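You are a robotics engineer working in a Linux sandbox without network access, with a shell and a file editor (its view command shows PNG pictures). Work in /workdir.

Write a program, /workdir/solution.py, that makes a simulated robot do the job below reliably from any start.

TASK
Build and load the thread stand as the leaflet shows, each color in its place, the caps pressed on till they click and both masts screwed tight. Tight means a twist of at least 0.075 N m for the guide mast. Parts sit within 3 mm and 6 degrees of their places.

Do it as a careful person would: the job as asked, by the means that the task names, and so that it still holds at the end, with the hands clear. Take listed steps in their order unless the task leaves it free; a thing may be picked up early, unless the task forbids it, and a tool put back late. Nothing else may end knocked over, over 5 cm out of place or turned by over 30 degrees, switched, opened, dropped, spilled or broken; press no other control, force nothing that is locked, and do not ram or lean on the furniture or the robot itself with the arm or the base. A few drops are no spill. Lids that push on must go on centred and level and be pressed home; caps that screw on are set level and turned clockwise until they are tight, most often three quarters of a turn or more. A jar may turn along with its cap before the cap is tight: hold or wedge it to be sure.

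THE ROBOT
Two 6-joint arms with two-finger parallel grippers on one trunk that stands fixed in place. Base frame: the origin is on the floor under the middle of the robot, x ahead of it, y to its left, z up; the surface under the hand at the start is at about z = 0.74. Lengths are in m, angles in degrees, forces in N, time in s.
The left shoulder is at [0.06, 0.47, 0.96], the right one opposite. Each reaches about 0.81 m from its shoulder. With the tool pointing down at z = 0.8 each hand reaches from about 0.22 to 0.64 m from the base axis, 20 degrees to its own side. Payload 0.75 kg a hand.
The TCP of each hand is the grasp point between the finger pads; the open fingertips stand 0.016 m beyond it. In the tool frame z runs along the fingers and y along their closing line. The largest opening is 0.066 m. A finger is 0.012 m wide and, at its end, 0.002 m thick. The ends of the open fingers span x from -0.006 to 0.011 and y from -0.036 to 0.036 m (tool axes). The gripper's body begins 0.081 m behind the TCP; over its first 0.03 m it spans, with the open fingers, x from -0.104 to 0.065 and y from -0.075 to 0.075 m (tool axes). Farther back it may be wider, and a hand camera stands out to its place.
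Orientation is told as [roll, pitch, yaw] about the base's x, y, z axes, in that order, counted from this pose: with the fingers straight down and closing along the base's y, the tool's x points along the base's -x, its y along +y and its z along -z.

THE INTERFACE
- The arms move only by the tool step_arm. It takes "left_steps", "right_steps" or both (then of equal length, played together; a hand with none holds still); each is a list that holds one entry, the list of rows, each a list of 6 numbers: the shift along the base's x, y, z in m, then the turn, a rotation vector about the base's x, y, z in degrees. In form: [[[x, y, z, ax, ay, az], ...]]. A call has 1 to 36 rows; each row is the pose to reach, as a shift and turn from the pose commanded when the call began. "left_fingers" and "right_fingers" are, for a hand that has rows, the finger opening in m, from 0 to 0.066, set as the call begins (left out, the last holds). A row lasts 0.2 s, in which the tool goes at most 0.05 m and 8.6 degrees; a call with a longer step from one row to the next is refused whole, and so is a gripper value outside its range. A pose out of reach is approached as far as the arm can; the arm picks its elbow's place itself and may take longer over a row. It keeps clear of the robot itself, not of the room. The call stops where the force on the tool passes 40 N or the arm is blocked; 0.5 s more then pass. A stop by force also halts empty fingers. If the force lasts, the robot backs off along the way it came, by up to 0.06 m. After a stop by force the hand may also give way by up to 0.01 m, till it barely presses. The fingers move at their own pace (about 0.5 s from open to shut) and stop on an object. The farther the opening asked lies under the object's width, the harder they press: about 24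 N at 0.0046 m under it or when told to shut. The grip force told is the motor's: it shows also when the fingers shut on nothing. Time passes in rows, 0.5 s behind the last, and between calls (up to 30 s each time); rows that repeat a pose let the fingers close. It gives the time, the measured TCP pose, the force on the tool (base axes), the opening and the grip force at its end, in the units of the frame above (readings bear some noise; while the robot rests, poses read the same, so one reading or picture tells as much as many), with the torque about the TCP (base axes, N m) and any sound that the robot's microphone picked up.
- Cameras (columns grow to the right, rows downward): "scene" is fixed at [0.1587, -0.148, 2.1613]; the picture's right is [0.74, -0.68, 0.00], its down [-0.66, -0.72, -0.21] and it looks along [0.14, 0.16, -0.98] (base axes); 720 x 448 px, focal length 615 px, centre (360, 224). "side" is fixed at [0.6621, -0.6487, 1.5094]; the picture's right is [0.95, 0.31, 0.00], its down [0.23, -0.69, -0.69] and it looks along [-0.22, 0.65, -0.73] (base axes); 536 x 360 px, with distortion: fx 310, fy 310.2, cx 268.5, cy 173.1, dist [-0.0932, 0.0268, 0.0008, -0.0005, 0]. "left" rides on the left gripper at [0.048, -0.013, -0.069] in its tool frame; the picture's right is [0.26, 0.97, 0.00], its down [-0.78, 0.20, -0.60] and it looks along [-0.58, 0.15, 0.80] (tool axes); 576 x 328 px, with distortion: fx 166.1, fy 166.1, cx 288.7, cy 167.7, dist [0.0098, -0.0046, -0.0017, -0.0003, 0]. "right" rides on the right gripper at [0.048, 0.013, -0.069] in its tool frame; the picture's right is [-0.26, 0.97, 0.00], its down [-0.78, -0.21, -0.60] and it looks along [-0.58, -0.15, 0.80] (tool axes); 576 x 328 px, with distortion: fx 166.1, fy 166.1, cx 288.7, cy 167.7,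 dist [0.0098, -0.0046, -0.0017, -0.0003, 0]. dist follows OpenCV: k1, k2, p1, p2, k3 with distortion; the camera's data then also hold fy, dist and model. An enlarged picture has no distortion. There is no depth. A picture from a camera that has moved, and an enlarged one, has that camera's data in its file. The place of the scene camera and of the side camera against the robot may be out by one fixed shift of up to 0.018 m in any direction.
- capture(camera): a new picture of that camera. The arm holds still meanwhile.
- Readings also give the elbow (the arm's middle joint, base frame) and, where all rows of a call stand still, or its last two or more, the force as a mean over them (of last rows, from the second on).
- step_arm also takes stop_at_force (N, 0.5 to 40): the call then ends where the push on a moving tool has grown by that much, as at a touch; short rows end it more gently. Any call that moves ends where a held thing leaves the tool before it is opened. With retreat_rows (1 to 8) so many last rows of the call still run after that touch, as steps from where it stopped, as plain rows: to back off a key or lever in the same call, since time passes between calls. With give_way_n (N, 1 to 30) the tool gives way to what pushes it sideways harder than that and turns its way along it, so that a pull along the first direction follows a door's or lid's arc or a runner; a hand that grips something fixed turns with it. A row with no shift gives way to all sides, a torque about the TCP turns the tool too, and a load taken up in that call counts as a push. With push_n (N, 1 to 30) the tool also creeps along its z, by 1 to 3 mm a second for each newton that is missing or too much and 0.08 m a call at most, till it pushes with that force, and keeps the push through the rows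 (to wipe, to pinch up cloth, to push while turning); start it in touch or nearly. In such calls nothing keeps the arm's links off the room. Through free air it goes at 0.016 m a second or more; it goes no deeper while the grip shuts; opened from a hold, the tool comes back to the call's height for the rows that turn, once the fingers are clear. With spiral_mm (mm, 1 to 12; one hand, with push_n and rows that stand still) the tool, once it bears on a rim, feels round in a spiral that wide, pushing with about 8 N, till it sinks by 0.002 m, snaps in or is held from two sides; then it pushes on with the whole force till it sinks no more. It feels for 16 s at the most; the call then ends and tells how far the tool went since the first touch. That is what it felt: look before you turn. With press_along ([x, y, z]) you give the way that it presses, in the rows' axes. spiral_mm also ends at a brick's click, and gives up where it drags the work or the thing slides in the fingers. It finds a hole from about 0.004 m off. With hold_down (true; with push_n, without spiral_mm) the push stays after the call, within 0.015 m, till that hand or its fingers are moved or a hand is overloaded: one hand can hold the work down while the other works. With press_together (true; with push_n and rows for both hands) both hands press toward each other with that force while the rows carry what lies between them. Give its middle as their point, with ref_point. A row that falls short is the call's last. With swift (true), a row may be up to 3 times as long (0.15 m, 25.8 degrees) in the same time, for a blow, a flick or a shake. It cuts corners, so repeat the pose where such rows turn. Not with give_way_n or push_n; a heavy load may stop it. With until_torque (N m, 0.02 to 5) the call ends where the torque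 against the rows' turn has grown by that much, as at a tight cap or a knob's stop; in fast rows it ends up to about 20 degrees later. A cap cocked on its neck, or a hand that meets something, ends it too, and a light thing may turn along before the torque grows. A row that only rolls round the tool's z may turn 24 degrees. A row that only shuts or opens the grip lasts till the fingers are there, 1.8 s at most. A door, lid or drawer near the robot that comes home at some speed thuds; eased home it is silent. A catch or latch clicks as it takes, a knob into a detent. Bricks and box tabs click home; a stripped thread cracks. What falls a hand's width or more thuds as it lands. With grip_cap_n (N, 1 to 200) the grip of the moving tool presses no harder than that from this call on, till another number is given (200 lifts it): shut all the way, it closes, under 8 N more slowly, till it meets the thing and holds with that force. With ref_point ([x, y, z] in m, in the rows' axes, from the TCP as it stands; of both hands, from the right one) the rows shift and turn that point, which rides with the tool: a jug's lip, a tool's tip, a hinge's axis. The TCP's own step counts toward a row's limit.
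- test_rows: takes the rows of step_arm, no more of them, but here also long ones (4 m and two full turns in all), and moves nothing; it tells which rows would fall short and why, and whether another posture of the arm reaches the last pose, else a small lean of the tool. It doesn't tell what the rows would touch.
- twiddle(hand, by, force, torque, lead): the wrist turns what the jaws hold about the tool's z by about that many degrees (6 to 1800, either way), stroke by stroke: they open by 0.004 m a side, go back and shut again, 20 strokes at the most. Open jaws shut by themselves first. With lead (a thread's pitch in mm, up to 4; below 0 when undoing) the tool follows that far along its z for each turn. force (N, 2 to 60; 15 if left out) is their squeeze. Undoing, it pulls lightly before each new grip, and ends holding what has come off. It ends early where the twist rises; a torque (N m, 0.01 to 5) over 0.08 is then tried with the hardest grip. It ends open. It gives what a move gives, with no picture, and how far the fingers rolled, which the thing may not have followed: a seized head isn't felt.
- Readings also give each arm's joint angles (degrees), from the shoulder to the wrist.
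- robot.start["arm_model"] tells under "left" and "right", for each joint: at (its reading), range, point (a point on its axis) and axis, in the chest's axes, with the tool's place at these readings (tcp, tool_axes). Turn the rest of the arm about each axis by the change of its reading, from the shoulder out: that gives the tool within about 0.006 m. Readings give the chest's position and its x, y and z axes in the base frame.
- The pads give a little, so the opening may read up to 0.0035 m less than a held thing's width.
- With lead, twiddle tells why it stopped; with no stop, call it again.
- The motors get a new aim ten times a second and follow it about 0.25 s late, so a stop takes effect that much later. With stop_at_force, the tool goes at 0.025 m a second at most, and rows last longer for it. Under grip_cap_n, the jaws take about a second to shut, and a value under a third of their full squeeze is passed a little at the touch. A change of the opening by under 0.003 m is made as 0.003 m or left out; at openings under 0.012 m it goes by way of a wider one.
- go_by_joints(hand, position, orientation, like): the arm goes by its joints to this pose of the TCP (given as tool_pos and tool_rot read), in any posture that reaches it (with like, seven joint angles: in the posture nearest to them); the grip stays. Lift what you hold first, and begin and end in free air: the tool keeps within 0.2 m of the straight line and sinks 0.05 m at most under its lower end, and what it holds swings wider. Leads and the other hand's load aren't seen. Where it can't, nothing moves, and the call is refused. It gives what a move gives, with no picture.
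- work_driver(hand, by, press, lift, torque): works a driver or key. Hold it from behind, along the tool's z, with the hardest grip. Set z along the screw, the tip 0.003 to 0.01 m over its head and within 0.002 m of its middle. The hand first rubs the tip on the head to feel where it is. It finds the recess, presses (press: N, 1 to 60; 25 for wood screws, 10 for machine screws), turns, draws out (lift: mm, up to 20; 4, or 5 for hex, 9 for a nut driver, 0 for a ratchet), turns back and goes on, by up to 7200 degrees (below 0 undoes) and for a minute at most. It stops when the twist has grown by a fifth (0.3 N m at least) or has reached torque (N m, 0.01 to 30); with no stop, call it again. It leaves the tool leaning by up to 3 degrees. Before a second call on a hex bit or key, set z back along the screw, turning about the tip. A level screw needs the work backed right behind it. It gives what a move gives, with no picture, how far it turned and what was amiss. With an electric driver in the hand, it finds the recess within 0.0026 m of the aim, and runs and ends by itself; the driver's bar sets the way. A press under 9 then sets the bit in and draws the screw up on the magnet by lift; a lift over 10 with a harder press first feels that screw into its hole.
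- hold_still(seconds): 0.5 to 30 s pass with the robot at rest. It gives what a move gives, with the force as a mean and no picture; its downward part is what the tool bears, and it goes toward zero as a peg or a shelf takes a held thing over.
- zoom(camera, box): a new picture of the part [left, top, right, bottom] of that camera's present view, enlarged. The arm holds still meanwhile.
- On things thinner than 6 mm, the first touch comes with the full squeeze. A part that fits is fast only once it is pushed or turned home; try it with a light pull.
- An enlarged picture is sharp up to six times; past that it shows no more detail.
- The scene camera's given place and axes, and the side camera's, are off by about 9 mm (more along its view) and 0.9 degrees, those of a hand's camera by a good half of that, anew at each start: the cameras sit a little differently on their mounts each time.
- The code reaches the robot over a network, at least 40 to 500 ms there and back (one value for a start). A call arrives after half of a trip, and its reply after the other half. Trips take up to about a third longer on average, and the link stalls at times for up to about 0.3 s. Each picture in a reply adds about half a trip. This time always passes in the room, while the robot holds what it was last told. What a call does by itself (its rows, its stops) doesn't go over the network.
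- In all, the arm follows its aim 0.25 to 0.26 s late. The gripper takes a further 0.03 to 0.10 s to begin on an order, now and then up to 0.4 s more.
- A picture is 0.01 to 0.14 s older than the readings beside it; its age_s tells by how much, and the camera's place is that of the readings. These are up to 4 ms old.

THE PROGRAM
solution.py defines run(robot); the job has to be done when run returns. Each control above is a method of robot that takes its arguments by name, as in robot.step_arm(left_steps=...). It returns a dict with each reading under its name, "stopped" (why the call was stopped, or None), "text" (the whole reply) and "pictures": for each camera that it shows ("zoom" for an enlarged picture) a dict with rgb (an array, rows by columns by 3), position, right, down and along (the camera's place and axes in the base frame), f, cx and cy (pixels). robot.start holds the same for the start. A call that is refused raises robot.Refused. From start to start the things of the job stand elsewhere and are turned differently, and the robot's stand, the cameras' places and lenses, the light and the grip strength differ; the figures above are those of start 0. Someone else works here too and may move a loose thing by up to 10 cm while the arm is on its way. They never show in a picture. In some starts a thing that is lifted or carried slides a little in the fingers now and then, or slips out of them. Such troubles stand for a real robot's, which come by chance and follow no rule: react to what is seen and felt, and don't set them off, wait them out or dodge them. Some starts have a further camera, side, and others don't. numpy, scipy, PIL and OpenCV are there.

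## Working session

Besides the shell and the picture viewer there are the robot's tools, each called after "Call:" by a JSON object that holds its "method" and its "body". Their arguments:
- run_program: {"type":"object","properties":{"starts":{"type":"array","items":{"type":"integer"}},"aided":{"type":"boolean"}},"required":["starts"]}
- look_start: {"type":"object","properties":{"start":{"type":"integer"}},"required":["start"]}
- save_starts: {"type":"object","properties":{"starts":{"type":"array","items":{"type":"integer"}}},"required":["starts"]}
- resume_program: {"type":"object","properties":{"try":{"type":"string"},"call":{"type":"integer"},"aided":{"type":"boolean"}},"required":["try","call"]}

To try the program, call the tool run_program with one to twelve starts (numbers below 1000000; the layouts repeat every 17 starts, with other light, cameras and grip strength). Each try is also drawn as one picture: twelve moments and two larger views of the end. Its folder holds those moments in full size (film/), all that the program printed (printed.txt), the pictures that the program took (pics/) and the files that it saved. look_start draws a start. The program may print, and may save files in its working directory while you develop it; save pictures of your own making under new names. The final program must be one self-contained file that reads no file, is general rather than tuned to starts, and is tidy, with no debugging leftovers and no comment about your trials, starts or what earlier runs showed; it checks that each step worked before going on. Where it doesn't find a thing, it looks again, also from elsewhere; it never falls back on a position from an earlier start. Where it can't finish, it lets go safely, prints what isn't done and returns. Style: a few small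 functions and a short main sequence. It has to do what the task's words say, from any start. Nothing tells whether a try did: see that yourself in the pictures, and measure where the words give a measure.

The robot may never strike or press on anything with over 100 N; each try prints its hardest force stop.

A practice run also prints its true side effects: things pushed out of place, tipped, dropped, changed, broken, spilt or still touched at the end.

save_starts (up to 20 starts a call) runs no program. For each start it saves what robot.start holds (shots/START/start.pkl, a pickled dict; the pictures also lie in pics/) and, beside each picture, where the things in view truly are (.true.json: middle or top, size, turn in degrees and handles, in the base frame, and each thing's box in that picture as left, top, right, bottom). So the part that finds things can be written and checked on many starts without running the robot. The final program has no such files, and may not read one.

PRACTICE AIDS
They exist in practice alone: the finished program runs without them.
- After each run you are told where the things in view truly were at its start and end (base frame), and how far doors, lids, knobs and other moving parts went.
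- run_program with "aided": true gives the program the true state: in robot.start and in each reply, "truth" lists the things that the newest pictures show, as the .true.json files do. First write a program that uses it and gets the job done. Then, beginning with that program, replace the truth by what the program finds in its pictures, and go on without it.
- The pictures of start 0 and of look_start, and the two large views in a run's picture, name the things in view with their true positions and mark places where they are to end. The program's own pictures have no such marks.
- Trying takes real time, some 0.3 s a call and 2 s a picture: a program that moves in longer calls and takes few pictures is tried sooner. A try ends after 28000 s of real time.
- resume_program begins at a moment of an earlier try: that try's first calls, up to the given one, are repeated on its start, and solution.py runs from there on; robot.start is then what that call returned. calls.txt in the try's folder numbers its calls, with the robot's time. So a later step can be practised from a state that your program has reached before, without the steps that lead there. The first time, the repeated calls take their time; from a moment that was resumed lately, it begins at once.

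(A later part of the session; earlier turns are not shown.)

```bash
cd /workdir; cat src/66_survey.py src/68_look.py
```

```text
# ---------------------------------------------------------------- finding things from above

CELL, CELLS, CORNER = 2 * MM, (380, 720), np.array([0.2, -0.72])
COUNTS = {'base': 1, 'leaflet': 1, 'guide': 1, 'block': 1, 'cone': 3, 'seat': 3, 'cap': 2, 'reel': 2, 'mast': 2, 'bobbin': 1}


def mosaic(rig, camera):
    """A camera's whole view at three times its resolution."""
    lens = rig.lens[camera]
    whole = {key: 3 * lens[key] for key in ('f', 'cx', 'cy')}
    height, width = lens['rgb'].shape[:2]
    rgb = np.zeros((3 * height, 3 * width, 3), np.uint8)
    for i, j in np.ndindex(3, 3):
        corners = [max(i * width // 3 - 2, 0), max(j * height // 3 - 2, 0),
                   min((i + 1) * width // 3 + 2, width), min((j + 1) * height // 3 + 2, height)]
        tile = rig.robot.zoom(camera=camera, box=corners)['pictures']['zoom']
        k = whole['f'] / tile['f']
        M = np.array([[k, 0, whole['cx'] - 0.5 - k * (tile['cx'] - 0.5)], [0, k, whole['cy'] - 0.5 - k * (tile['cy'] - 0.5)]])
        cv2.warpAffine(tile['rgb'], M, rgb.shape[1::-1], rgb, borderMode=cv2.BORDER_TRANSPARENT)
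    return view_of(camera, {**whole, 'rgb': rgb})


def resting(kind, fallen):
    """The poses in which a thing may rest on the table, with its middle over the origin."""
    shape = SHAPES[kind]
    ways = [(np.eye(3), 360 if kind in ROUND else 4 * MM / shape.radius / DEG)]
    if kind == 'mast' or (fallen and kind in ROUND):
        tilts = [about(1, a) for a in np.arange(90, 135, 0.5) * DEG]
        lying = min(tilts, key=lambda R: R[2] @ shape.middle - (shape.points @ R[2]).min())
        ways = ways[:fallen] + [(lying, 4 * MM / shape.radius / DEG)]
    span = {'leaflet': 40, 'guide': 90}.get(kind, 180)
    floor = TABLE + (REST_TOP * MM if kind == 'guide' else 0)
    return [frame(R=about(2, yaw * DEG)) @ frame([*-(R @ shape.middle)[:2], floor - (shape.points @ R[2]).min()], R)
            for R, step in ways for yaw in np.arange(-span, span, step)]


class Scan:
    """Slides the shapes of things over the table, as one view shows it."""

    def __init__(self, view, world):
        self.world = world
        self.view = View(view.camera, cv2.pyrDown(view.rgb), view.f / 2, view.centre / 2)
        hue = self.view.hue()
        wood = np.median([self.sample(hue, TABLE)[75:250, 110:610]], (0, 1, 2))
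        self.odd = np.uint8(np.clip(norm(hue - wood, axis=2) / 0.2, 0, 1) * 64)
        self.free = np.ones_like(self.odd)
        tensor, axes = edge_tensor(self.view.lab, 1), self.back()[:2, :2]
        self.cues = {way: np.uint8(np.minimum(across(tensor, np.float32(unit(axes @ [-np.sin(a), np.cos(a)]))), 8) * 8)
                     for way, a in enumerate(np.arange(12) * np.pi / 12)}
        self.cues.update(thing=self.odd, table=64 - self.odd)

    def back(self):
        return inv(self.world.camera(self.view.camera))

    def sample(self, image, height):
        """The image as it falls on the grid at this height."""
        K = np.c_[np.eye(3, 2) * self.view.f, np.r_[self.view.centre, 1]]
        H = K @ self.back()[:3] @ np.c_[[0, CELL, 0, 0], [CELL, 0, 0, 0], np.r_[CORNER, height, 1]]
        return cv2.warpPerspective(image, H, CELLS[::-1], flags=cv2.INTER_NEAREST | cv2.WARP_INVERSE_MAP)

    def pixels(self, shape, pose):
        return np.clip(self.view.pixels(put(self.back() @ pose, shape.points)), 0, self.view.size - 1).astype(np.int32)

    def cover(self, shape, pose):
        """Leaves out what a known thing accounts for."""
        hull = cv2.convexHull(self.pixels(shape, pose))
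        cv2.fillConvexPoly(self.free, hull, 0)
        cv2.polylines(self.free, [hull], True, 0, 2)

    def is_free(self, shape, pose):
        u, v = self.pixels(shape, pose).T
        return self.free[v, u].mean() > 0.6

    def table(self):
        """Points of the table's top, well within its edges."""
        wood = cv2.morphologyEx(np.uint8(self.sample(self.cues['table'], TABLE) > 32), cv2.MORPH_OPEN, np.ones((9, 9)))
        _, labels, stats, _ = cv2.connectedComponentsWithStats(wood)
        hull = cv2.convexHull(cv2.findNonZero(np.uint8(labels == 1 + stats[1:, 4].argmax())))
        inner = cv2.erode(cv2.fillConvexPoly(0 * wood, hull, 1), np.ones((41, 41)), borderValue=0)
        return np.insert(CORNER + np.argwhere(inner[::20, ::20]) * 20 * CELL, 2, TABLE, 1)

    def candidates(self, kind, rests, count):
        """Merit and pose of the best few places for a thing that lies in one of the poses rests."""
        layer = lru_cache(80)(lambda cue, height: np.uint16(self.sample(self.cues[cue] * (cue == 'table' or self.free), height)))
        (nx, ny), best, which = CELLS, np.zeros(CELLS, np.uint16), np.zeros(CELLS, int)
        for i, rest in enumerate(rests):
            merit, tests = np.zeros_like(best), probes(kind, rest)
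            for (x, y, z), cue in tests:
                dx, dy = round(x / CELL), round(y / CELL)
                merit[max(-dx, 0):nx - max(dx, 0), max(-dy, 0):ny - max(dy, 0)] += \
                    layer(cue, round(z / 0.008) * 0.008)[max(dx, 0):nx + min(dx, 0), max(dy, 0):ny + min(dy, 0)]
            np.putmask(which, merit > best, i)
            np.maximum(best, merit, best)
        peaks = np.argwhere((best == cv2.dilate(best, np.ones((13, 13)))) & (best > 0))
        peaks = peaks[np.argsort(best[tuple(peaks.T)])[::-1][:count]]
        return [(best[i, j] / len(tests) / 64, frame([*CORNER + np.array([i, j]) * CELL, 0]) @ rests[which[i, j]])
                for i, j in peaks]


def probes(kind, rest):
    """Points of a thing in this pose, each with what shows there from above: an edge's way, the thing or the table."""
    shape = SHAPES[kind]
    some = lambda rows, count: np.random.default_rng(0).choice(rows[rows[:, 2] < TABLE + 0.1], count)
    points, tangents = shape.edges(put(inv(rest), 9 * UP), 3 * MM)
    points, tangents = put(rest, points), tangents @ rest[:3, :3].T
    ways = np.round(np.arctan2(tangents[:, 1], tangents[:, 0]) / np.pi * 12) % 12
    tests = [(p[:3], p[3]) for p in some(np.c_[points, ways], 70)]
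    if kind != 'block':
        tests += [(p, 'thing') for p in some(put(rest, shape.points * ([0.6, 0.6, 1] if kind in ROUND else 1)), 40)]
    if kind in ('mast', 'leaflet'):
        beside = np.vstack([points + 5 * MM * np.cross(tangents, side * UP) for side in (1, -1)])
        tests += [(p, 'table') for p in some(beside[shape.distance(put(inv(rest), beside)) > 4 * MM], 30)]
    return tests


def sweep(world, view, lost):
    """Seeks the lost things in the view, the plainest first; gives those that are still missing."""
    scan, first, lost = Scan(view, world), world.table is None, list(lost)
    for hand in SIDE:
        scan.cover(world.hand_shape(hand), world.tool(hand))
    for thing in world.things:
        if thing not in lost and thing.kind != 'base':
            scan.cover(thing.shape, world.pose(thing))
    for least in (1.15, 0.85):
        for kind in dict.fromkeys(t.kind for t in lost):
            seekers, shape, fits = [t for t in lost if t.kind == kind], SHAPES[kind], []
            for merit, pose in scan.candidates(kind, resting(kind, not first), 2 * len(seekers) + 2):
                near = covariance(spread(3, 20 if kind == 'base' else 3, 1, 1.5), inv(pose) @ frame(put(pose, shape.middle)))
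                part = view.around(put(scan.back() @ pose, shape.points))
                x, _, share = fit(part, shape, scan.back() @ pose, near, world.hiders(view.camera, *lost))
                shift = put(pose @ twist(x), shape.middle) - put(pose, shape.middle)
                fits.append((merit + share / 2, frame(shift * [1, 1, 0]) @ pose, near, part))
            trace('scan', kind, '|' + ','.join('%.0f' % (100 * f[0]) for f in fits))  # DEV
            for score, pose, near, part in sorted(fits, key=lambda f: -f[0]):
                if seekers and score > least and scan.is_free(shape, pose):
                    thing = seekers.pop()
                    world.reset(thing, pose)
                    world.loosen(thing, world.doubt(thing, spread(100, 0.2, 0.1, 20)))
                    world.see(part, thing, 0, near=near)
                    scan.cover(shape, world.pose(thing))
                    lost.remove(thing)
    if first:
        world.table = put(scan.back(), scan.table())
    return lost


# ---------------------------------------------------------------- looking

HUES = {'cone': {'red': (0.8, 0.6), 'yellow': (0, 1), 'blue': (0.2, -1)}, 'reel': {'green': (-0.6, 0.8), 'pink': (0.9, 0.4)}}


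def points_of(world, *things):
    return np.vstack([put(world.pose(t), t.shape.points) for t in things])


def slips(world, thing):
    """How a thing may have moved unseen: down and round the closing line in a hand, or else along the table."""
    middle = put(world.pose(thing), thing.shape.middle)
    if thing.carrier in SIDE:
        tool = world.tool(thing.carrier)
        return (world.doubt(thing, spread(0.1, 5, 0)) +
                world.doubt(thing, np.r_[2 * MM, 0, 2 * MM, 0, 3 * DEG, 0], put(tool, PAD), tool))
    if thing.carrier:
        return world.doubt(thing, spread(0.5, 2, 2))
    return world.doubt(thing, spread(4, 0.2, 0.1, 0.01 if thing.kind in ROUND and thing.pose[2, 2] > 0.7 else 1.5), middle)


def look(rig, camera, things, points=None, margin=12 * MM):
    """Takes a picture of the things, or of these points, and tells for each thing whether it was found."""
    world = rig.world
    view = rig.picture(camera, points_of(world, *things) if points is None else points, margin)
    return [world.see(view, t, 0.35 if t.kind == 'mast' else 0.52, slips(world, t)) for t in things]


def overlook(rig, hand, point, swing=0.0):
    """Brings the hand's camera to where it has the point before it, if it can from the side swing."""
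    world = rig.world
    for share, tilt, height in product((1, 0.5, 0), (25, 35, 10, 45, 55, -5), (0.14, 0.2, 0.26)):
        R = leaning(bearing(hand, point) + share * swing, tilt * DEG)
        T = frame(point + R[:, 2] * height / R[2, 2], R)
        q = world.joints(hand, T)
        if joint_room(q) > 4 * DEG and clearance(arm_points(world, hand, q, hand_shape(OPEN).points), obstacles(world)) > 0.03:
            return reach(rig, hand, T, 0, OPEN)
    raise Failed(f'the {hand} camera finds no place to look from')


def nearer_hand(point):
    return 'left' if point[1] > 0 else 'right'


def survey(rig, lost):
    """Seeks the lost things, and those that have left their places, from above and then with the hands' cameras."""
    world = rig.world
    for hand in SIDE:
        park(rig, hand)
    view = mosaic(rig, 'scene')
    if world.table is not None:
        back = inv(world.camera('scene'))
        lost = lost + [t for t in world.things if t.kind in COUNTS and not t.carrier and t not in lost and
                       not world.see(view.around(put(back, points_of(world, t))), t, 0.3, slips(world, t))]
    lost = sweep(world, view, lost)
    for y, x in product((-0.35, 0.35, -0.1, 0.1), (0.4, 0.6)):
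        if lost:
            overlook(rig, nearer_hand([x, y]), np.array([x, y, TABLE + 0.1]))
            lost = sweep(world, mosaic(rig, nearer_hand([x, y])), lost)
    if lost:
        raise Failed(f'the {lost[0]} was not found')


def calibrate(rig, hand):
    """Learns the errors of an arm and its camera from views of its fingers and of the base."""
    world, seen = rig.world, 0
    base = world.all('base')[0]
    for swing in (0, 50, -45):
        overlook(rig, hand, put(world.pose(base), base.shape.middle) + [0, 0.05 * SIDE[hand], 0], SIDE[hand] * swing * DEG)
        tips = finger_edges(world.width[hand])
        if not seen:
            world.observe(rig.picture(hand, put(world.tool(hand), tips.points), 12 * MM), tips, hand, (), 0.6)
        seen += look(rig, hand, [base], margin=40 * MM)[0]
    if seen < 2:
        raise Failed(f'the {hand} camera does not find the base')


def tell_colours(rig, kind):
    """Names the colours of the cones or reels by the thread on their sides."""
    world, hues = rig.world, []
    for thing in world.all(kind):
        hand = nearer_hand(world.pose(thing)[:3, 3])
        overlook(rig, hand, world.pose(thing)[:3, 3])
        view = rig.picture(hand, points_of(world, thing), 25 * MM)
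        if not world.see(view, thing, 0.52, slips(world, thing)):
            raise Failed(f'the {thing} is not where it was')
        C = inv(world.camera(hand)) @ world.pose(thing)
        side = thing.shape.points[abs(thing.shape.points[:, 2] - 25 * MM) < 15 * MM]
        uv = view.pixels(put(C, side[~thing.shape.hides(inv(C)[:3, 3], side, -1 * MM)]))
        hues.append(np.median(view.hue()[tuple(uv[view.shows(uv)].astype(int).T[::-1])], 0))
        trace('hue', kind, hues[-1])  # DEV
    names = max(permutations(HUES[kind]), key=lambda names: sum(unit(hue) @ HUES[kind][n] for hue, n in zip(hues, names)))
    for thing, name in zip(world.all(kind), names):
        thing.colour = name
```

```bash
cd /workdir; cat src/70_plan.py src/75_handle.py src/80_job.py; cat dev/t_mast.py dev/build.py dev/trace.py
```

```text
# ---------------------------------------------------------------- choosing hands, grips and stops

PAD = np.array([4, 0, 9]) * MM
# For each kind: the height at which it is best gripped, its width there, and the opening that passes over it, in mm.
GRIPS = {'cone pin': (66, 8, 24), 'spool pin': (52, 8, 24), 'seat': (21, 20.5, 38), 'cone': (48, 35, 54),
         'reel': (36, 31.5, 50), 'cap': (12, 17, 32), 'bobbin': (10, 20.8, 36), 'mast': (150, 14, 32), 'guide': (6, 22, 36)}

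# A way to hold a thing: its cost so far, its further cost at the goal, the tool's pose in the thing's frame before
# and after the closing fingers have squared the thing, and the tool's poses in the room for taking and putting it.
Hold = namedtuple('Hold', 'cost fitting hand grip squared tools')


class Site:
    """Where a thing goes: at xy of the host, or of the room, down from the height entry to seat, in mm.

    It is let go the height short over its seat.
    """

    def __init__(self, host, xy, entry, seat, short=0, resting=np.eye(4)):
        self.host, self.xy, self.resting = host, xy, resting
        self.seat, self.depth, self.short = seat * MM, (entry - seat) * MM, short * MM

    def pose(self, world, height=0.0):
        """The pose of a thing that is at this height over its seat."""
        host = world.pose(self.host)
        point = put(host, np.r_[np.multiply(self.xy, MM), self.seat + height])
        return frame(point, about(2, np.arctan2(host[1, 0], host[0, 0]))) @ self.resting


def grip_pose(point, R, depth=0):
    """The tool's pose in the frame of a thing that it holds at this point."""
    return frame(np.array(point) * MM, R) @ frame(-PAD - depth * MM * UP)


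@lru_cache(None)
def grips(kind, lying):
    """All the holds for a thing of this kind."""
    shape, height = SHAPES[kind], GRIPS[kind][0]
    if kind == 'guide':
        found = [(abs(roll) / 10 + abs(skew) / 3, (s / 60) ** 2, [0, s, height], leaning(90 * DEG, tilt * DEG), 1,
                  about(1, roll * DEG) @ about(2, skew * DEG))
                 for s in (0, -35, -65, -115, -132) for tilt in (0, 15, 30, 40, 47, 53)
                 for roll in (0, 10, -10, 20, -20, 28, -28) for skew in (0, 7, -7, 14, -14, 20, -20)]
    elif lying:
        found = [(abs(share - 0.4) * 3 + depth / 3 + abs(skew) / 4, 2 + 40 * (abs(tilt) > 90),
                  [0, 0, share * shape.middle[2] * 2 / MM], leaning(0, tilt * DEG), depth, about(0, skew * DEG))
                 for share in (0.25, 0.4, 0.55, 0.7) for tilt in (-75, -60, -52, -45, 65, 75, 90, 105, 120, 130, 138)
                 for depth in (0, 3.5) for skew in (0, 25, -25)]
    else:
        found = [(0, ((tilt - 35) / 35) ** 2, [0, 0, height], leaning(0, tilt * DEG), 0, np.eye(3))
                 for tilt in (0, 8, 15, 25, 35, 43, 50, 57, 65, 75)]
    palm = Shape(*PALM).points
    return [Hold(cost, fitting, hand, grip_pose(point, slant @ R, depth), grip_pose(point, R, depth), ())
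            for cost, fitting, point, R, depth, slant in found
            if shape.distance(put(grip_pose(point, R, depth), palm)).min() > 3 * MM for hand in SIDE]


@lru_cache(None)
def spins(count):
    return np.array([frame(R=about(2, a)) for a in np.arange(count) * 2 * np.pi / count])


def strains(world, hand, tools, height):
    """How awkward each tool pose is for the arm that comes down to it from this height."""
    low = world.joints(hand, tools)
    high = world.joints(hand, raised(tools, height), low)
    room = np.minimum(joint_room(low), joint_room(high)) * (low[:, 4] * high[:, 4] > 0)
    return np.where(room > 0, (8 * DEG / (room + 2 * DEG)) ** 2 + 0.15 * (low[:, 3] ** 2 + low[:, 5] ** 2), np.inf)


class Planner:
    """Finds the holds with which a thing can be taken and put."""

    def __init__(self, world, thing):
        self.world, self.thing, self.things = world, thing, obstacles(world, thing)
        self.body = hand_shape(GRIPS[thing.kind][2] * MM).points
        self.turns = spins(48 if thing.kind in ROUND else 2)

    def crowding(self, hand, T, height):
        """How tight the way down to the tool pose is."""
        points = arm_points(self.world, hand, self.world.joints(hand, T), self.body)
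        if clearance(points, self.things) < 1.5 * MM:
            return np.inf
        gap = min(clearance(points + z * UP, self.things) for z in (10 * MM, height / 2, height))
        return (8 * MM / gap) ** 2 if gap > 2.5 * MM else np.inf

    def easiest(self, holds, pose, height=HOVER, count=1):
        """The cheapest of the holds for coming down from a height to the thing's pose, or to one that looks the same."""
        poses, queue, found = pose @ self.turns, [], {}
        for hand in {hold.hand for hold in holds}:
            own = [n for n, hold in enumerate(holds) if hold.hand == hand]
            tools = (poses @ np.array([holds[n].grip for n in own])[:, None]).reshape(-1, 4, 4)
            costs = np.repeat([holds[n].cost for n in own], len(poses)) + 8 * tools[:, 2, 1] ** 2
            costs += strains(self.world, hand, tools, height)
            queue += [(costs[i], own[i // len(poses)], i % len(poses), False) for i in np.flatnonzero(costs < 40)]
        heapq.heapify(queue)
        while queue and len(found) < count and queue[0][0] < 40:
            cost, n, i, checked = heapq.heappop(queue)
            hold = holds[n]
            if checked:
                found.setdefault(n, hold._replace(cost=cost, grip=hold.squared, tools=(*hold.tools, poses[i] @ hold.grip)))
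            elif n not in found:
                heapq.heappush(queue, (cost + self.crowding(hold.hand, poses[i] @ hold.grip, height), n, i, True))
        return list(found.values())

    def fitting(self, holds, site, count=1):
        holds = [hold._replace(cost=hold.cost + hold.fitting) for hold in holds]
        return self.easiest(holds, site.pose(self.world, site.short), site.depth + HOVER, count)

    def stops(self, site):
        """Free sites where the thing may rest for a while, the nearest to its goal first."""
        world, kind, table = self.world, self.thing.kind, self.world.table_points()
        if 'pin' in kind:
            found = [Site(world.all('base')[0], xy, BASE_TOP, PIN_FOOT) for xy in CONE_HOLES + SPOOL_HOLES]
        else:
            ways = [np.eye(4)] if kind in ROUND else spins(24)[:12]
            if kind == 'mast':
                ways += [frame([0, 0, -TABLE]) @ pose for pose in resting(kind, False)[::12]]
            found = [Site(None, p[:2] / MM, TABLE / MM, TABLE / MM, 0, way) for way in ways for p in table
                     if p[0] < 0.62 and abs(p[1]) < 0.5]
        for stop in sorted(found, key=lambda s: norm((s.pose(world) - site.pose(world))[:2, 3])):
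            points = put(stop.pose(world), self.thing.shape.points) + stop.depth * UP
            if (norm(points[::20, None, :2] - table[:, :2], axis=2).min(1).max() < 0.04 and
                    all(clearance(points + z * UP, self.things) > 25 * MM for z in (0.026, 0.06))):
                yield stop

    def next_leg(self, site):
        """A hold and the site to take the thing to with it: the goal, or a stop from which another hold gets there."""
        world, kind, pose = self.world, self.thing.kind, self.world.pose(self.thing)
        if self.thing.carrier in SIDE:
            grip = inv(world.own(self.thing))
            starts = [Hold(0, self.thing.fitting, self.thing.carrier, grip, grip, ())]
        else:
            starts = self.easiest(grips(kind, pose[2, 2] < 0.7), pose, count=16)
        legs = [(hold.cost, hold, site) for hold in self.fitting(starts, site)]
        ends = {lying: self.fitting(grips(kind, lying), site, 8) for lying in {False, kind == 'mast'}
                if not legs or legs[0][0] > 7}
        floor = min([hold.cost for holds in ends.values() for hold in holds], default=np.inf)
        TR['why'] = len(starts), [len(e) for e in ends.values()]  # DEV
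        for n, stop in enumerate(self.stops(site) if starts and floor < np.inf else ()):
            if legs and min(leg[0] for leg in legs) < starts[0].cost + floor + 4 + n / 30:
                break
            pose, height = stop.pose(world), stop.depth + HOVER
            for onward in self.easiest(ends[pose[2, 2] < 0.7], pose, height):
                legs += [(hold.cost + onward.cost + 2, hold, stop) for hold in self.easiest(starts, pose, height)]
        if not legs:
            raise Failed(f'no hand can bring the {self.thing} to its place')
        return min(legs, key=lambda leg: leg[0])[1:]


# ---------------------------------------------------------------- taking and putting

def holds(rig, hand, thing):
    return abs(rig.world.width[hand] + 1.3 * MM - GRIPS[thing.kind][1] * MM) < 3.5 * MM


def grasp(rig, hand, thing):
    """Shuts the fingers on the thing, which squares it between them."""
    world = rig.world
    rig.fingers(hand, 0)
    trace('grip', thing, '%.1f' % (world.width[hand] / MM))  # DEV
    if not holds(rig, hand, thing):
        rig.fingers(hand, GRIPS[thing.kind][2] * MM)
        raise Failed(f'the fingers missed the {thing}')
    world.hand_over(thing, hand)
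    tool, free = world.tool(hand), 2 if thing.kind in ROUND else 1
    world.loosen(thing, world.doubt(thing, np.r_[0.5 * MM, 4 * MM, 0.5 * MM, 8 * DEG, 0.7 * DEG, 8 * DEG], put(tool, PAD), tool))
    point = put(inv(world.own(thing)), PAD) * (np.arange(3) >= free)
    world.insist(lambda x: np.r_[put(world.own(thing, x), point)[1], world.own(thing, x)[1, free:3]], [thing],
                 [0.3 * MM] + [1 * DEG] * (3 - free))


def take(rig, thing, hold):
    world, hand = rig.world, hold.hand
    relative = inv(world.pose(thing)) @ hold.tools[0]
    reach(rig, hand, hold.tools[0], HOVER, GRIPS[thing.kind][2] * MM)
    for height in (15 * MM, 0):
        if not look(rig, hand, [thing])[0]:
            raise Failed(f'the {thing} is not where it was')
        glide(rig, hand, raised(world.pose(thing) @ relative, height))
    trace('at', fmt(untwist(inv(world.pose(thing) @ relative) @ world.tool(hand))[:3] / MM))  # DEV
    grasp(rig, hand, thing)
    thing.fitting = hold.fitting
    rise(rig, hand, 35 * MM)
    look(rig, hand, [thing])


def offset(world, thing, site):
    """Where the thing is against its seat."""
    return world.pose(thing)[:3, 3] - site.pose(world)[:3, 3]


def sight(rig, hand, thing, site):
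    """Looks at the thing, at its site and at what is there; tells whether the thing and the base were found."""
    world, things = rig.world, [thing]
    if site.host and site.host.carrier:
        things = [site.host.carrier, site.host] + [t for t in world.things if t.carrier is site.host and t.done] + things
    elif site.host:
        things.insert(0, site.host)
    around = site.pose(world, site.depth)[:3, 3] + 30 * MM * np.r_[np.eye(3)[:2], -np.eye(3)]
    found = look(rig, hand, things, np.vstack([points_of(world, thing), around]))
    return found[0] and found[-1]


def lower(rig, thing, hold, site):
    """Carries the thing to its site and lets it down into it."""
    world, hand = rig.world, hold.hand
    turned = inv(site.pose(world, site.short)) @ hold.tools[-1] @ world.own(thing)
    aim = lambda height: site.pose(world, height) @ turned @ inv(world.own(thing))
    reach(rig, hand, aim(site.depth), HOVER - 5 * MM)
    if not sight(rig, hand, thing, site):
        raise Failed(f'the {thing} or its place is not where it was')
    for _ in range(6):
        glide(rig, hand, aim(site.depth + 8 * MM))
        sight(rig, hand, thing, site)
        trace('over', fmt(offset(world, thing, site) / MM))  # DEV
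        glide(rig, hand, aim(max(site.depth - 14 * MM, site.short - 2 * MM)), touching=True, pace=0.2)
        trace('read', fmt(offset(world, thing, site) / MM), fmt(rig.reading[hand + '_ft_force']))  # DEV
        sight(rig, hand, thing, site)
        trace('seen', fmt(offset(world, thing, site) / MM), 'entry %.0f' % (site.depth / MM))  # DEV
        if offset(world, thing, site)[2] < max(site.depth - 4 * MM, site.short + 2 * MM):
            break
    else:
        raise Failed(f'the {thing} does not go in')
    if offset(world, thing, site)[2] > site.short + 1.5 * MM:
        glide(rig, hand, aim(site.short - 2 * MM), touching=True, pace=0.2)
        trace('down', fmt(offset(world, thing, site) / MM), fmt(rig.reading[hand + '_ft_force']))  # DEV


def press(rig, hand, point, force):
    """Presses straight down at a point that the hand holds, by bending each joint as far as that force would."""
    world = rig.world
    q, held = world.q[hand], put(inv(world.tool(hand)), point)
    slopes = jacobian(lambda q: put(forward(hand, q, world.x[world.arm[hand]]), held), q)[1]
    return rig.drive(hand, [q - force * slopes[2] / STIFFNESS], touching=True, pace=0.2)


def let_go(rig, hand, thing, site):
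    """Opens the fingers, draws back and sees that the thing sits in its site."""
    world = rig.world
    world.hand_over(thing, site.host)
    rig.fingers(hand, GRIPS[thing.kind][2] * MM)
    if site.host:
        world.reset(thing, frame(np.r_[site.xy, 0] * MM + site.seat * UP, about(2, np.arctan2(thing.pose[1, 0], thing.pose[0, 0]))), site.host)
    world.loosen(thing, world.doubt(thing, spread(0.3, 0.4, 1 if 'pin' in thing.kind else 0.4) if site.host else spread(1.5, 1, 1)))
    rise(rig, hand, 30 * MM)
    seen = sight(rig, hand, thing, site)
    trace('left', thing, fmt(offset(world, thing, site) / MM), 'tilt', fmt(world.pose(thing)[:2, 2] / DEG))  # DEV
    if not seen or (site.host and (norm(offset(world, thing, site)[:2]) > 3 * MM or offset(world, thing, site)[2] > 2.5 * MM)):
        raise Failed(f'the {thing} does not sit in its place')


def recover(rig, thing):
    """Draws the hands back and finds out where things are."""
    world, hand = rig.world, thing.carrier
    if hand in SIDE and not holds(rig, hand, thing):
        rig.fingers(hand, OPEN)
        world.reset(thing, frame([0, 0, -1]))
    survey(rig, [thing] if thing.pose[2, 3] == -1 else [])


def bring(rig, thing, site, finish=None):
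    """Gets the thing into its site, by way of stops if need be, and tries again after a mishap."""
    world, mishaps = rig.world, 0
    while not thing.done:
        try:
            hold, goal = Planner(world, thing).next_leg(site)
            trace('== leg', thing, hold.hand, 'cost %.1f' % hold.cost, 'goal' if goal is site else 'stop', 'held' if thing.carrier in SIDE else '', 't%.0f' % rig.reading['clock'])  # DEV
            if thing.carrier not in SIDE:
                take(rig, thing, hold)
                continue
            lower(rig, thing, hold, goal)
            if finish and goal is site:
                finish(rig, hold.hand, thing, site)
            let_go(rig, hold.hand, thing, goal)
            thing.done = goal is site
        except Failed as trouble:
            mishaps += 1
            if mishaps > 5:
                raise
            print(f'Trying again, as {trouble}.')
            recover(rig, thing)


# ---------------------------------------------------------------- the job

def furnish(world):
    """Adds what stands in or under the things that were found."""
    block, guide = world.all('block')[0], world.all('guide')[0]
    for kind, holes in BLOCK_HOLES.items():
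        for xy in holes:
            pin = world.add(kind, frame(np.r_[xy, 6] * MM), block)
            world.loosen(pin, world.doubt(pin, spread(1, 0.5, 2)))
    world.add('rests', world.pose(guide))


def nearest(world, kind, site):
    """The loose thing of this kind that is nearest to the site."""
    goal = site.pose(world)[:3, 3]
    return min((t for t in world.all(kind) if not t.done), key=lambda t: norm(world.pose(t)[:3, 3] - goal))


def prepare(rig):
    world = rig.world
    survey(rig, [world.add(kind, frame([0, 0, -1])) for kind, count in COUNTS.items() for _ in range(count)])
    furnish(world)
    for hand in ('right', 'left'):
        calibrate(rig, hand)
    for kind in HUES:
        tell_colours(rig, kind)


def fill(rig, kind, sites, colours=None, finish=None):
    """Brings a thing of the kind to each site, beginning with the site that is farthest from where they lie."""
    world, placed = rig.world, {}
    middle = np.mean([world.pose(t)[:3, 3] for t in world.all(kind)], 0)
    for i in np.argsort([-norm(site.pose(world)[:3, 3] - middle) for site in sites]):
        placed[i] = next(t for t in world.all(kind) if t.colour == colours[i]) if colours else nearest(world, kind, sites[i])
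        bring(rig, placed[i], sites[i], finish)
    return [placed[i] for i in range(len(sites))]


def run(robot):
    rig = Rig(robot)
    prepare(rig)
    base = rig.world.all('base')[0]
    pins = fill(rig, 'cone pin', [Site(base, xy, BASE_TOP, PIN_FOOT) for xy in CONE_HOLES])
    fill(rig, 'seat', [Site(pin, (0, 0), 90, 13) for pin in pins])
    fill(rig, 'cone', [Site(pin, (0, 0), 90, 17) for pin in pins], ('red', 'yellow', 'blue'))
    pins = fill(rig, 'spool pin', [Site(base, xy, BASE_TOP, PIN_FOOT) for xy in SPOOL_HOLES])
    fill(rig, 'reel', [Site(pin, (0, 0), 76, 13) for pin in pins], ('green', 'pink'))
    fill(rig, 'cap', [Site(pin, (0, 0), 76, 65) for pin in pins])
    fill(rig, 'bobbin', [Site(base, BOBBIN_STUD, 38, BASE_TOP, 8)])
    for hand in SIDE:
        park(rig, hand)
def quick(rig):
    world = rig.world
    survey(rig, [world.add(kind, frame([0, 0, -1])) for kind, count in COUNTS.items() for _ in range(count)])
    furnish(world)
def arc(world,hand,thing,site,q,way,most=150):
    axis=site.pose(world); T=forward(hand,q,world.x[world.arm[hand]]); path=[q]; things=obstacles(world,thing); body=hand_shape(.032).points
    for a in way*np.arange(5,most+1,5)*DEG:
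        q=world.joints(hand,axis@frame(R=about(2,a))@inv(axis)@T,path[-1])
        if joint_room(q)<2*DEG or abs(q-path[-1]).max()>20*DEG or clearance(arm_points(world,hand,q,body),things)<8*MM: break
        path.append(q)
    return path[1:]
def report(rig,hand,thing,site,what):
    w=rig.world; r=rig.reading
    print(what,'off',fmt(offset(w,thing,site)/MM),'tilt',fmt(w.pose(thing)[:2,2]/DEG),'F',fmt(r[hand+'_ft_force']),'T',np.round(r[hand+'_torque'],2),'lag',fmt(rig.slack[hand]/DEG))
def mast_test(rig,hand,thing,site):
    w=rig.world
    press(rig,hand,w.pose(thing)[:3,3],5); sight(rig,hand,thing,site); report(rig,hand,thing,site,'pressed')
    rig.drive(hand,[w.q[hand]])
    path=arc(w,hand,thing,site,w.q[hand],-1); print('first stroke',5*len(path))
    if path: rig.drive(hand,path,pace=.7,touching=True)
    sight(rig,hand,thing,site); report(rig,hand,thing,site,'turned')
    w.hand_over(thing,site.host); rig.fingers(hand,.032); w.loosen(thing,w.doubt(thing,spread(.5,1,1)))
    rise(rig,hand,.03); sight(rig,hand,thing,site); report(rig,hand,thing,site,'free')
    best=[]
    for h in grips('mast',False):
        for T in site.pose(w,offset(w,thing,site)[2])@spins(12):
            q=w.joints(h.hand,T@h.grip)
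            if h.hand==hand and joint_room(q)>2*DEG and h.grip[2,2]<-.7:
                a=arc(w,hand,thing,site,q,1); first=a[-1] if a else q
                b=arc(w,hand,thing,site,first,-1); best.append((len(b)*5-np.arccos(-h.grip[2,2])/DEG,len(b)*5,np.arccos(-h.grip[2,2])/DEG,first))
    _,span,tilt,first=max(best,key=lambda b:b[0]); print('span',span,'tilt',tilt)
    T=forward(hand,first,w.x[w.arm[hand]]); reach(rig,hand,T,.04,.032); look(rig,hand,[site.host,thing],points_of(w,thing)); glide(rig,hand,T)
    for k in range(10):
        rig.fingers(hand,0); path=arc(w,hand,thing,site,w.q[hand],-1,span); start=w.q[hand]
        rig.drive(hand,path,touching=True); report(rig,hand,thing,site,'stroke %d %d'%(k,5*len(path)))
        rig.fingers(hand,.032); rig.drive(hand,path[::-1]+[first]); sight(rig,hand,thing,site)
    report(rig,hand,thing,site,'end')
    rise(rig,hand,.05)
def run(robot):
    TR['verbose']=2
    rig=Rig(robot); quick(rig); w=rig.world; base=w.all('base')[0]
    calibrate(rig,'right')
    site=Site(base, MAST_STUDS[1], 35, 21, 9)
    m=max(w.all('mast'),key=lambda m:-Planner(w,m).next_leg(site)[0].cost-100*(Planner(w,m).next_leg(site)[1] is not site))
    hold,_=Planner(w,m).next_leg(site); take(rig,m,hold); hold,_=Planner(w,m).next_leg(site); lower(rig,m,hold,site)
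    mast_test(rig,hold.hand,m,site)
    for hand in SIDE: park(rig, hand)
import sys, glob, re
"build.py [test.py | final]: joins src/*.py into solution.py (and dev/core.py for offline use)"
src = ''.join(open(f).read() for f in sorted(glob.glob('/workdir/src/*.py')))
arg = sys.argv[1] if len(sys.argv) > 1 else None
tr = open('/workdir/dev/trace.py').read()
open('/workdir/dev/core.py', 'w').write(src + tr)
if arg == 'final':
    out = ''.join(l for l in src.splitlines(True) if not l.rstrip().endswith('# DEV')).rstrip() + '\n'
elif arg == 'core':
    sys.exit()
else:
    out = src + tr + (open(arg).read() if arg else '') + '\nrun = spied(run)\n'
compile(out, 'solution.py', 'exec')
open('/workdir/solution.py', 'w').write(out)
print(len(out.splitlines()), 'lines')

# ---- dev only
import pickle, time, os, sys, traceback
np.set_printoptions(linewidth=220, suppress=True, precision=2)
TR = dict(n=0, calls=0, t0=time.time(), log=[], verbose=1, pics=0)
def fmt(x): return '[' + ' '.join('%.1f' % v for v in x) + ']'
def trace(kind, *a):
    if kind == 'see':
        view, shape, C, x, hiders, share, surprise, item, moved = a
        TR['n'] += 1
        name = getattr(item, 'kind', 'finger').replace(' ', '_')
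        uv0 = view.outline(shape, C, hiders, 9)[1]; uv = view.outline(shape, C @ twist(x), hiders, 6)[1]
        print('   see %d #%d %s %s n%d sh %.2f sur %.1f d%s r%s%s' % (TR['n'], TR['calls'], view.camera[0], name, len(uv), share, surprise, fmt(x[:3] / MM), fmt(x[3:] / DEG), ' MOVED %.0f' % moved if moved > 4 else ''))
        if TR.get('draw', 1):
            im = view.rgb.copy()
            for u, col in ((uv0, (255, 0, 0)), (uv, (0, 255, 0))):
                for p in u: cv2.circle(im, tuple(int(c) for c in p * 16), 11, col, -1, cv2.LINE_AA, 4)
            cv2.putText(im, '%d %s %s %.2f' % (TR['n'], view.camera, name, share), (4, 16), 0, .55, (0, 255, 255), 1, cv2.LINE_AA)
            cv2.imwrite(TR.get('dir', '') + 'see_%04d.jpg' % TR['n'], im[..., ::-1], [cv2.IMWRITE_JPEG_QUALITY, 88])
    elif kind == 'drive':
        hand, slack, err, r = a
        if TR['verbose'] > 1 or r['stopped']:
            print('   drive #%d %s t%.0f slack %s err %s F %s w %.1f %s' % (TR['calls'], hand[0], r['clock'], np.round(slack / DEG, 2), np.round(err / DEG, 2), fmt(r[hand + '_ft_force']), r[hand + '_width'] / MM, r['stopped'] or ''))
    elif kind == 'settle':
        if TR['verbose'] > 1: print('   settle', a[0][0], np.round(a[1], 2), np.round(a[2], 2))
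    else:
        print('#%d' % TR['calls'], kind, *a)
class Spy:
    "records every call; pictures are kept as png bytes"
    def __init__(s, robot):
        s.robot, s.start, s.Refused = robot, robot.start, robot.Refused
        TR['log'].append(('start', {}, s.pack(robot.start)))
    def pack(s, r):
        r = dict(r)
        r['pictures'] = {k: {**p, 'rgb': cv2.imencode('.jpg', p['rgb'], [cv2.IMWRITE_JPEG_QUALITY, 97, cv2.IMWRITE_JPEG_SAMPLING_FACTOR, cv2.IMWRITE_JPEG_SAMPLING_FACTOR_444])[1]} for k, p in r.get('pictures', {}).items()}
        return r
    def __getattr__(s, name):
        def f(**k):
            r = getattr(s.robot, name)(**k); TR['calls'] += 1
            TR['log'].append((name, k, s.pack(r)))
            extra = [l for l in r.get('text', '').splitlines() if not l.startswith(('clock', 'left', 'right', 'chest')) and name != 'zoom']
            if extra: print('#%d TEXT' % TR['calls'], extra)
            if 'truth' in r: TR['truth'] = r['truth']
            return r
        return f
def unpack(r):
    r = dict(r); r['pictures'] = {k: {**p, 'rgb': cv2.imdecode(p['rgb'], 1)} for k, p in r['pictures'].items()}; return r
def spied(main):
    def run(robot):
        out = sys.stdout; sys.stdout = open('trace.txt', 'w', buffering=1)
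        try: main(Spy(robot))
        except Exception as e: traceback.print_exc(file=sys.stdout); out.write('EXC %r\n' % e)
        finally:
            sys.stdout = out
            for l in open('trace.txt'):
                if l[0] not in ' #T' or l.startswith('Trying'): print(l[:110].rstrip())
            pickle.dump(TR['log'], open('log.pkl', 'wb')); print('real time %.0f s, cpu %.0f s, calls %d' % (time.time() - TR['t0'], time.process_time(), TR['calls']))
    return run
```

```bash
cd /workdir; ls; ls runs | tail -30; ls runs/022_start22 | head -30; ls shots | head -30; cat dev/mont.py dev/pics.py dev/plan_all.py dev/replay.py
```

```text
dev
pics
runs
shots
solution.py
src
start0
011_start18
011_start19
011_start20
011_start21
011_start22
011_start23
011_start24
011_start25
012_start26
012_start27
012_start28
012_start29
012_start30
012_start31
012_start32
012_start33
013_start28
014_start28
015_start28
016_start28
017_start28
018_start28
019_start28
020_start17
020_start22
020_start28
021_start22
021_start28
022_start22
022_start28
calls.txt
film
film.png
log.pkl
pics
printed.txt
see_0001.jpg
see_0002.jpg
see_0003.jpg
see_0004.jpg
see_0005.jpg
see_0006.jpg
see_0007.jpg
see_0008.jpg
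see_0009.jpg
see_0010.jpg
see_0011.jpg
see_0012.jpg
see_0013.jpg
see_0014.jpg
see_0015.jpg
see_0016.jpg
see_0017.jpg
see_0018.jpg
see_0019.jpg
see_0020.jpg
see_0021.jpg
see_0022.jpg
see_0023.jpg
see_0024.jpg
0
1
10
11
12
13
14
15
16
2
3
4
5
6
7
8
9
import sys
from PIL import Image
# mont.py out cols scale files...
out,cols,scale=sys.argv[1],int(sys.argv[2]),float(sys.argv[3])
ims=[Image.open(f).convert('RGB') for f in sys.argv[4:]]
ims=[i.resize((int(i.width*scale),int(i.height*scale)),Image.LANCZOS) for i in ims]
w=max(i.width for i in ims);h=max(i.height for i in ims)
rows=(len(ims)+cols-1)//cols
M=Image.new('RGB',(w*cols,h*rows))
for k,i in enumerate(ims): M.paste(i,((k%cols)*w,(k//cols)*h))
M.save(out)
import sys; sys.path.insert(0,'/workdir/dev')
from bundle import *
"pics.py run cols scale call numbers..."
log=[l for l in load(sys.argv[1]) if l[0]!='note']; ims=[]
for n in map(int,sys.argv[4:]):
    p=unpack(log[n][2])['pictures']
    if not p: print(n,log[n][0],'no picture'); continue
    im=np.ascontiguousarray(list(p.values())[0]['rgb']); im=cv2.resize(im,(int(576*float(sys.argv[3])),int(328*float(sys.argv[3]))))
    cv2.putText(im,str(n),(4,16),0,.55,(0,255,255),1,cv2.LINE_AA); ims.append(im)
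sheet(ims,int(sys.argv[2]))
import sys; sys.path.insert(0,'/workdir/dev')
from core import *
import itertools
def world_of(n):
    L,table=pickle.load(open('/workdir/dev/layout%d.pkl'%n,'rb')); w=World(np.eye(4)); w.table=table
    for h in SIDE: w.q[h]=parked(h); w.width[h]=.066
    for k,T in L: w.add(k,T)
    furnish(w); return w
def go(w,thing,site,out):
    for leg in range(3):
        t0=time.time()
        try: hold,stop=Planner(w,thing).next_leg(site)
        except Failed as e: out.append('**%s FAIL %s**'%(thing.kind,TR.get('why'))); break
        cost,hand,grip=hold.cost,hold.hand,hold.grip
        tilt=np.arctan2(grip[0,2],-grip[2,2])/DEG if thing.kind!='guide' else np.arccos(-grip[2,2])/DEG
        if thing.kind!='guide' and grip[1,1]*np.sign(grip[0,2])<0: tilt=-abs(tilt)
        p=put(grip,PAD)/MM
        if cost>7 or stop is not site or leg or thing.kind in('mast','guide'): out.append('%s%s%.0f'%(thing.kind[0]+thing.kind[-1] if leg==0 else '>',hand[0].upper(),tilt)+('@%.0f'%p[2] if thing.kind=='mast' else '@%.0f'%p[1] if thing.kind=='guide' else '')+':%.0f'%cost+('(%.0fs)'%(time.time()-t0) if time.time()-t0>3 else ''))
        w.reset(thing,hold.tools[-1]@inv(hold.grip)); roll=np.arcsin(hold.tools[0][2,1])/DEG
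        if abs(roll)>3: out[-1:]=[''.join(out[-1:])+'r%.0f'%roll]
        if stop is site: break
    w.reset(thing,site.pose(w)); thing.done=True
if __name__=='__main__':
  for n in map(int,sys.argv[1:]):
    w=world_of(n); base=w.all('base')[0]; out=[]; t0=time.time()
    def each(kind,sites):
        r=[]
        for s in sites: t=nearest(w,kind,s) if kind not in('cone','reel') else [t for t in w.all(kind) if not t.done][0]; go(w,t,s,out); r.append(t)
        return r
    far=lambda xys:sorted(xys,key=lambda xy:-put(w.pose(base),np.r_[xy,0]*MM)[1])
    pins=each('cone pin',[Site(base,xy,21,8) for xy in far(CONE_HOLES)])
    each('seat',[Site(p,(0,0),90,13) for p in pins[::-1]]); each('cone',[Site(p,(0,0),90,17) for p in pins[::-1]])
    pins=each('spool pin',[Site(base,xy,21,8) for xy in far(SPOOL_HOLES)])
    each('reel',[Site(p,(0,0),76,13) for p in pins[::-1]]); each('cap',[Site(p,(0,0),76,65) for p in pins])
    each('bobbin',[Site(base,BOBBIN_STUD,38,21,8)]); each('mast',[Site(base,xy,35,21) for xy in far(MAST_STUDS)])
    each('guide',[Site(base,(35,0),195,181)])
    print(n,'%.0fs'%(time.time()-t0),' '.join(out).replace(' >','>'),flush=True)
import sys; sys.path.insert(0,'/workdir/dev')
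from core import *
import core
KIND={'thread stand base':'base','thread guide':'guide','cone pin':'cone pin','spool pin':'spool pin','cone seat':'seat','thread cone':'cone','thread reel':'reel','wound bobbin':'bobbin'}
class Fake:
    def __init__(s,start): s.start=start
def load(run):
    log=pickle.load(open(f'/workdir/runs/{run}/log.pkl','rb'))
    return log
def views(log):
    "yields (index, rig, view)"
    rig=Rig(Fake(unpack(log[0][2]))); w=rig.world
    yield 0,rig,None
    for i,(name,args,r) in enumerate(log[1:],1):
        if name=='zoom':
            p=unpack(r)['pictures']['zoom']; c=args['camera']
            if c in SIDE: w.moved(c,polish(c,camera_pose(p)@inv(w.mount[c]),w.q[c]))
            yield i,rig,view_of(c,p)
        elif 'left_tool_pos' in r: rig.take(r)
def mosaic_of(log):
    s=unpack(log[0][2])['pictures']['scene']
    tiles=[unpack(r)['pictures']['zoom'] for n,a,r in log if n=='zoom' and a['camera']=='scene'][:9]
    whole={k:3*s[k] for k in ('f','cx','cy')}; size=tuple(3*np.array(s['rgb'].shape[1::-1]))
    rgb=cv2.resize(s['rgb'],size)
    for t in tiles:
        k=whole['f']/t['f']
        M=np.array([[k,0,whole['cx']-.5-k*(t['cx']-.5)],[0,k,whole['cy']-.5-k*(t['cy']-.5)]])
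        cv2.warpAffine(t['rgb'],M,size,rgb,borderMode=cv2.BORDER_TRANSPARENT)
    return view_of('scene',{**whole,'rgb':rgb}),camera_pose(s)
def topdown(v,C,px=.002,x=(1.1,.2),y=(.75,-.75)):
    X,Y=np.meshgrid(np.arange(x[0],x[1],-px),np.arange(y[0],y[1],-px),indexing='ij')
    uv=v.pixels(put(inv(C),np.dstack([X,Y,0*X+TABLE])))
    return cv2.remap(cv2.GaussianBlur(v.rgb,(0,0),px*400),uv.astype(np.float32),None,cv2.INTER_LINEAR)
```

View /workdir/start0/pics/000_scene.png

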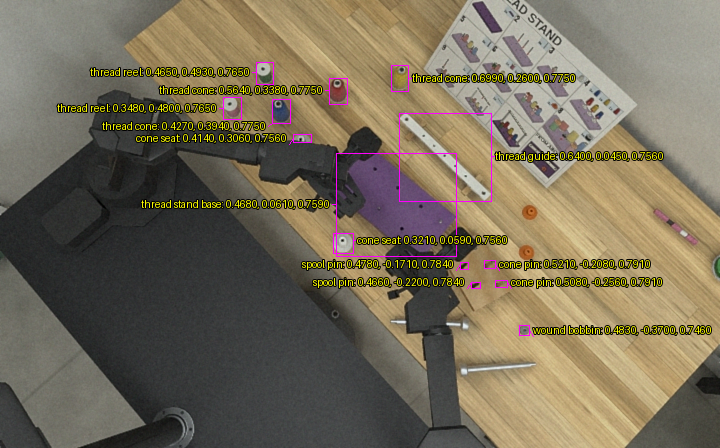

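```bash
cd /workdir; ls pics | head -30; grep -v "see " runs/022_start22/trace.txt | tail -25 | cut -c1-220; echo; grep -v "see " runs/022_start28/trace.txt | tail -25 | cut -c1-250
```

```text
a
m.png
m2.png
m3.png
m4.png
m5.png
m6.png
m7.png
m8.png
m9.png
#11 scan reel |136,132,88,69,68,66
#11 scan mast |117,106,82,80,74,72
#11 scan bobbin |130,87,75,72
#11 scan block |108,76,58,57
#11 scan mast |107,71,69,70
   drive #12 r t29 slack [-0.36  0.06  0.42  0.81 -1.03 -0.78] err [-0.19 -1.04  0.82  0.61 -0.78 -0.58] F [-7.8 -4.6 0.9] w 65.9 
   drive #15 r t35 slack [ 0.07  1.06 -0.47 -0.66  0.02  0.49] err [-0.1  -0.04 -0.07 -0.46 -0.23  0.29] F [-6.3 -10.1 0.3] w 65.9 
   drive #17 r t40 slack [-0.27 -1.16  0.48  0.71 -0.03 -0.72] err [-0.1  -0.06  0.08  0.51  0.22 -0.52] F [10.9 5.7 -1.7] w 65.9 
   drive #19 r t48 slack [-0.12  1.27 -0.72  0.18 -0.02 -0.21] err [-0.29  0.17 -0.32  0.38  0.23 -0.41] F [-7.5 -9.7 2.9] w 32.0 
   drive #21 r t50 slack [-0.05  1.31  0.02  0.08  0.07 -0.53] err [ 0.12  0.21 -0.38 -0.12  0.32 -0.33] F [2.7 1.9 3.9] w 32.0 
   drive #23 r t52 slack [ 0.17  1.05 -0.58 -0.37 -0.39  0.03] err [-0.   -0.05 -0.18 -0.57 -0.14  0.23] F [-6.9 -9.3 3.8] w 32.0 
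#23 at [-0.1 -2.1 1.0]
#24 grip mast 13.1
   drive #25 r t56 slack [ 0.16 -1.29 -0.75 -0.38 -0.16  0.39] err [-0.   -0.19 -0.35 -0.18 -0.41  0.19] F [-0.7 0.0 -7.3] w 13.1 
   drive #27 r t64 slack [ 0.19  1.61 -0.41  0.27 -1.22 -0.07] err [ 0.36  0.51 -0.01  0.47 -0.97 -0.27] F [-6.7 -3.0 5.5] w 13.1 
Traceback (most recent call last):
  File "solution.py", line 1473, in run
    try: main(Spy(robot))
         ~~~~^^^^^^^^^^^^
  File "solution.py", line 1525, in run
    hold,_=Planner(w,m).next_leg(site); take(rig,m,hold); hold,_=Planner(w,m).next_leg(site); lower(rig,m,hold,site)
                                                                                              ~~~~~^^^^^^^^^^^^^^^^^
  File "solution.py", line 1299, in lower
    raise Failed(f'the {thing} or its place is not where it was')
<run_path>.Failed: the mast or its place is not where it was

   drive #21 r t47 slack [-0.18  1.41  0.11 -0.08  0.18 -0.28] err [-0.35  0.31 -0.29 -0.28  0.43 -0.08] F [-0.6 -0.3 3.6] w 32.0 
   drive #23 r t49 slack [-0.24  1.18 -0.27  0.21 -0.25 -0.28] err [-0.07  0.08  0.13  0.01  0.   -0.08] F [-6.8 0.1 3.8] w 32.0 
#23 at [-0.8 0.9 -0.9]
#24 grip mast 13.0
   drive #25 r t52 slack [-0.19 -1.07 -0.22  0.03 -0.04  0.09] err [-0.02  0.03  0.18  0.23 -0.29 -0.11] F [-0.9 -0.2 -7.1] w 13.0 
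   drive #27 r t58 slack [ 14.42  19.29   3.44  11.22 -50.41 -12.77] err [ 14.25  18.19   3.84  11.42 -50.16 -12.97] F [0.6 -1.6 2.0] w 13.0 
Traceback (most recent call last):
  File "solution.py", line 1473, in run
    try: main(Spy(robot))
         ~~~~^^^^^^^^^^^^
  File "solution.py", line 1525, in run
    hold,_=Planner(w,m).next_leg(site); take(rig,m,hold); hold,_=Planner(w,m).next_leg(site); lower(rig,m,hold,site)
                                                                                              ~~~~~^^^^^^^^^^^^^^^^^
  File "solution.py", line 1297, in lower
    reach(rig, hand, aim(site.depth), HOVER - 5 * MM)
    ~~~~~^^^^^^^^^^^^^^^^^^^^^^^^^^^^^^^^^^^^^^^^^^^^
  File "solution.py", line 844, in reach
    travel(rig, hand, rig.world.joints(hand, raised(T, height), rig.world.joints(hand, T)), width)
    ~~~~~~^^^^^^^^^^^^^^^^^^^^^^^^^^^^^^^^^^^^^^^^^^^^^^^^^^^^^^^^^^^^^^^^^^^^^^^^^^^^^^^^^^^^^^^^
  File "solution.py", line 833, in travel
    rig.drive(hand, path, width)
    ~~~~~~~~~^^^^^^^^^^^^^^^^^^^
  File "solution.py", line 710, in drive
    raise Failed(f"the {hand} hand was stopped: {reply['stopped'] or 'out of reach'}")
<run_path>.Failed: the right hand was stopped: out of reach
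```

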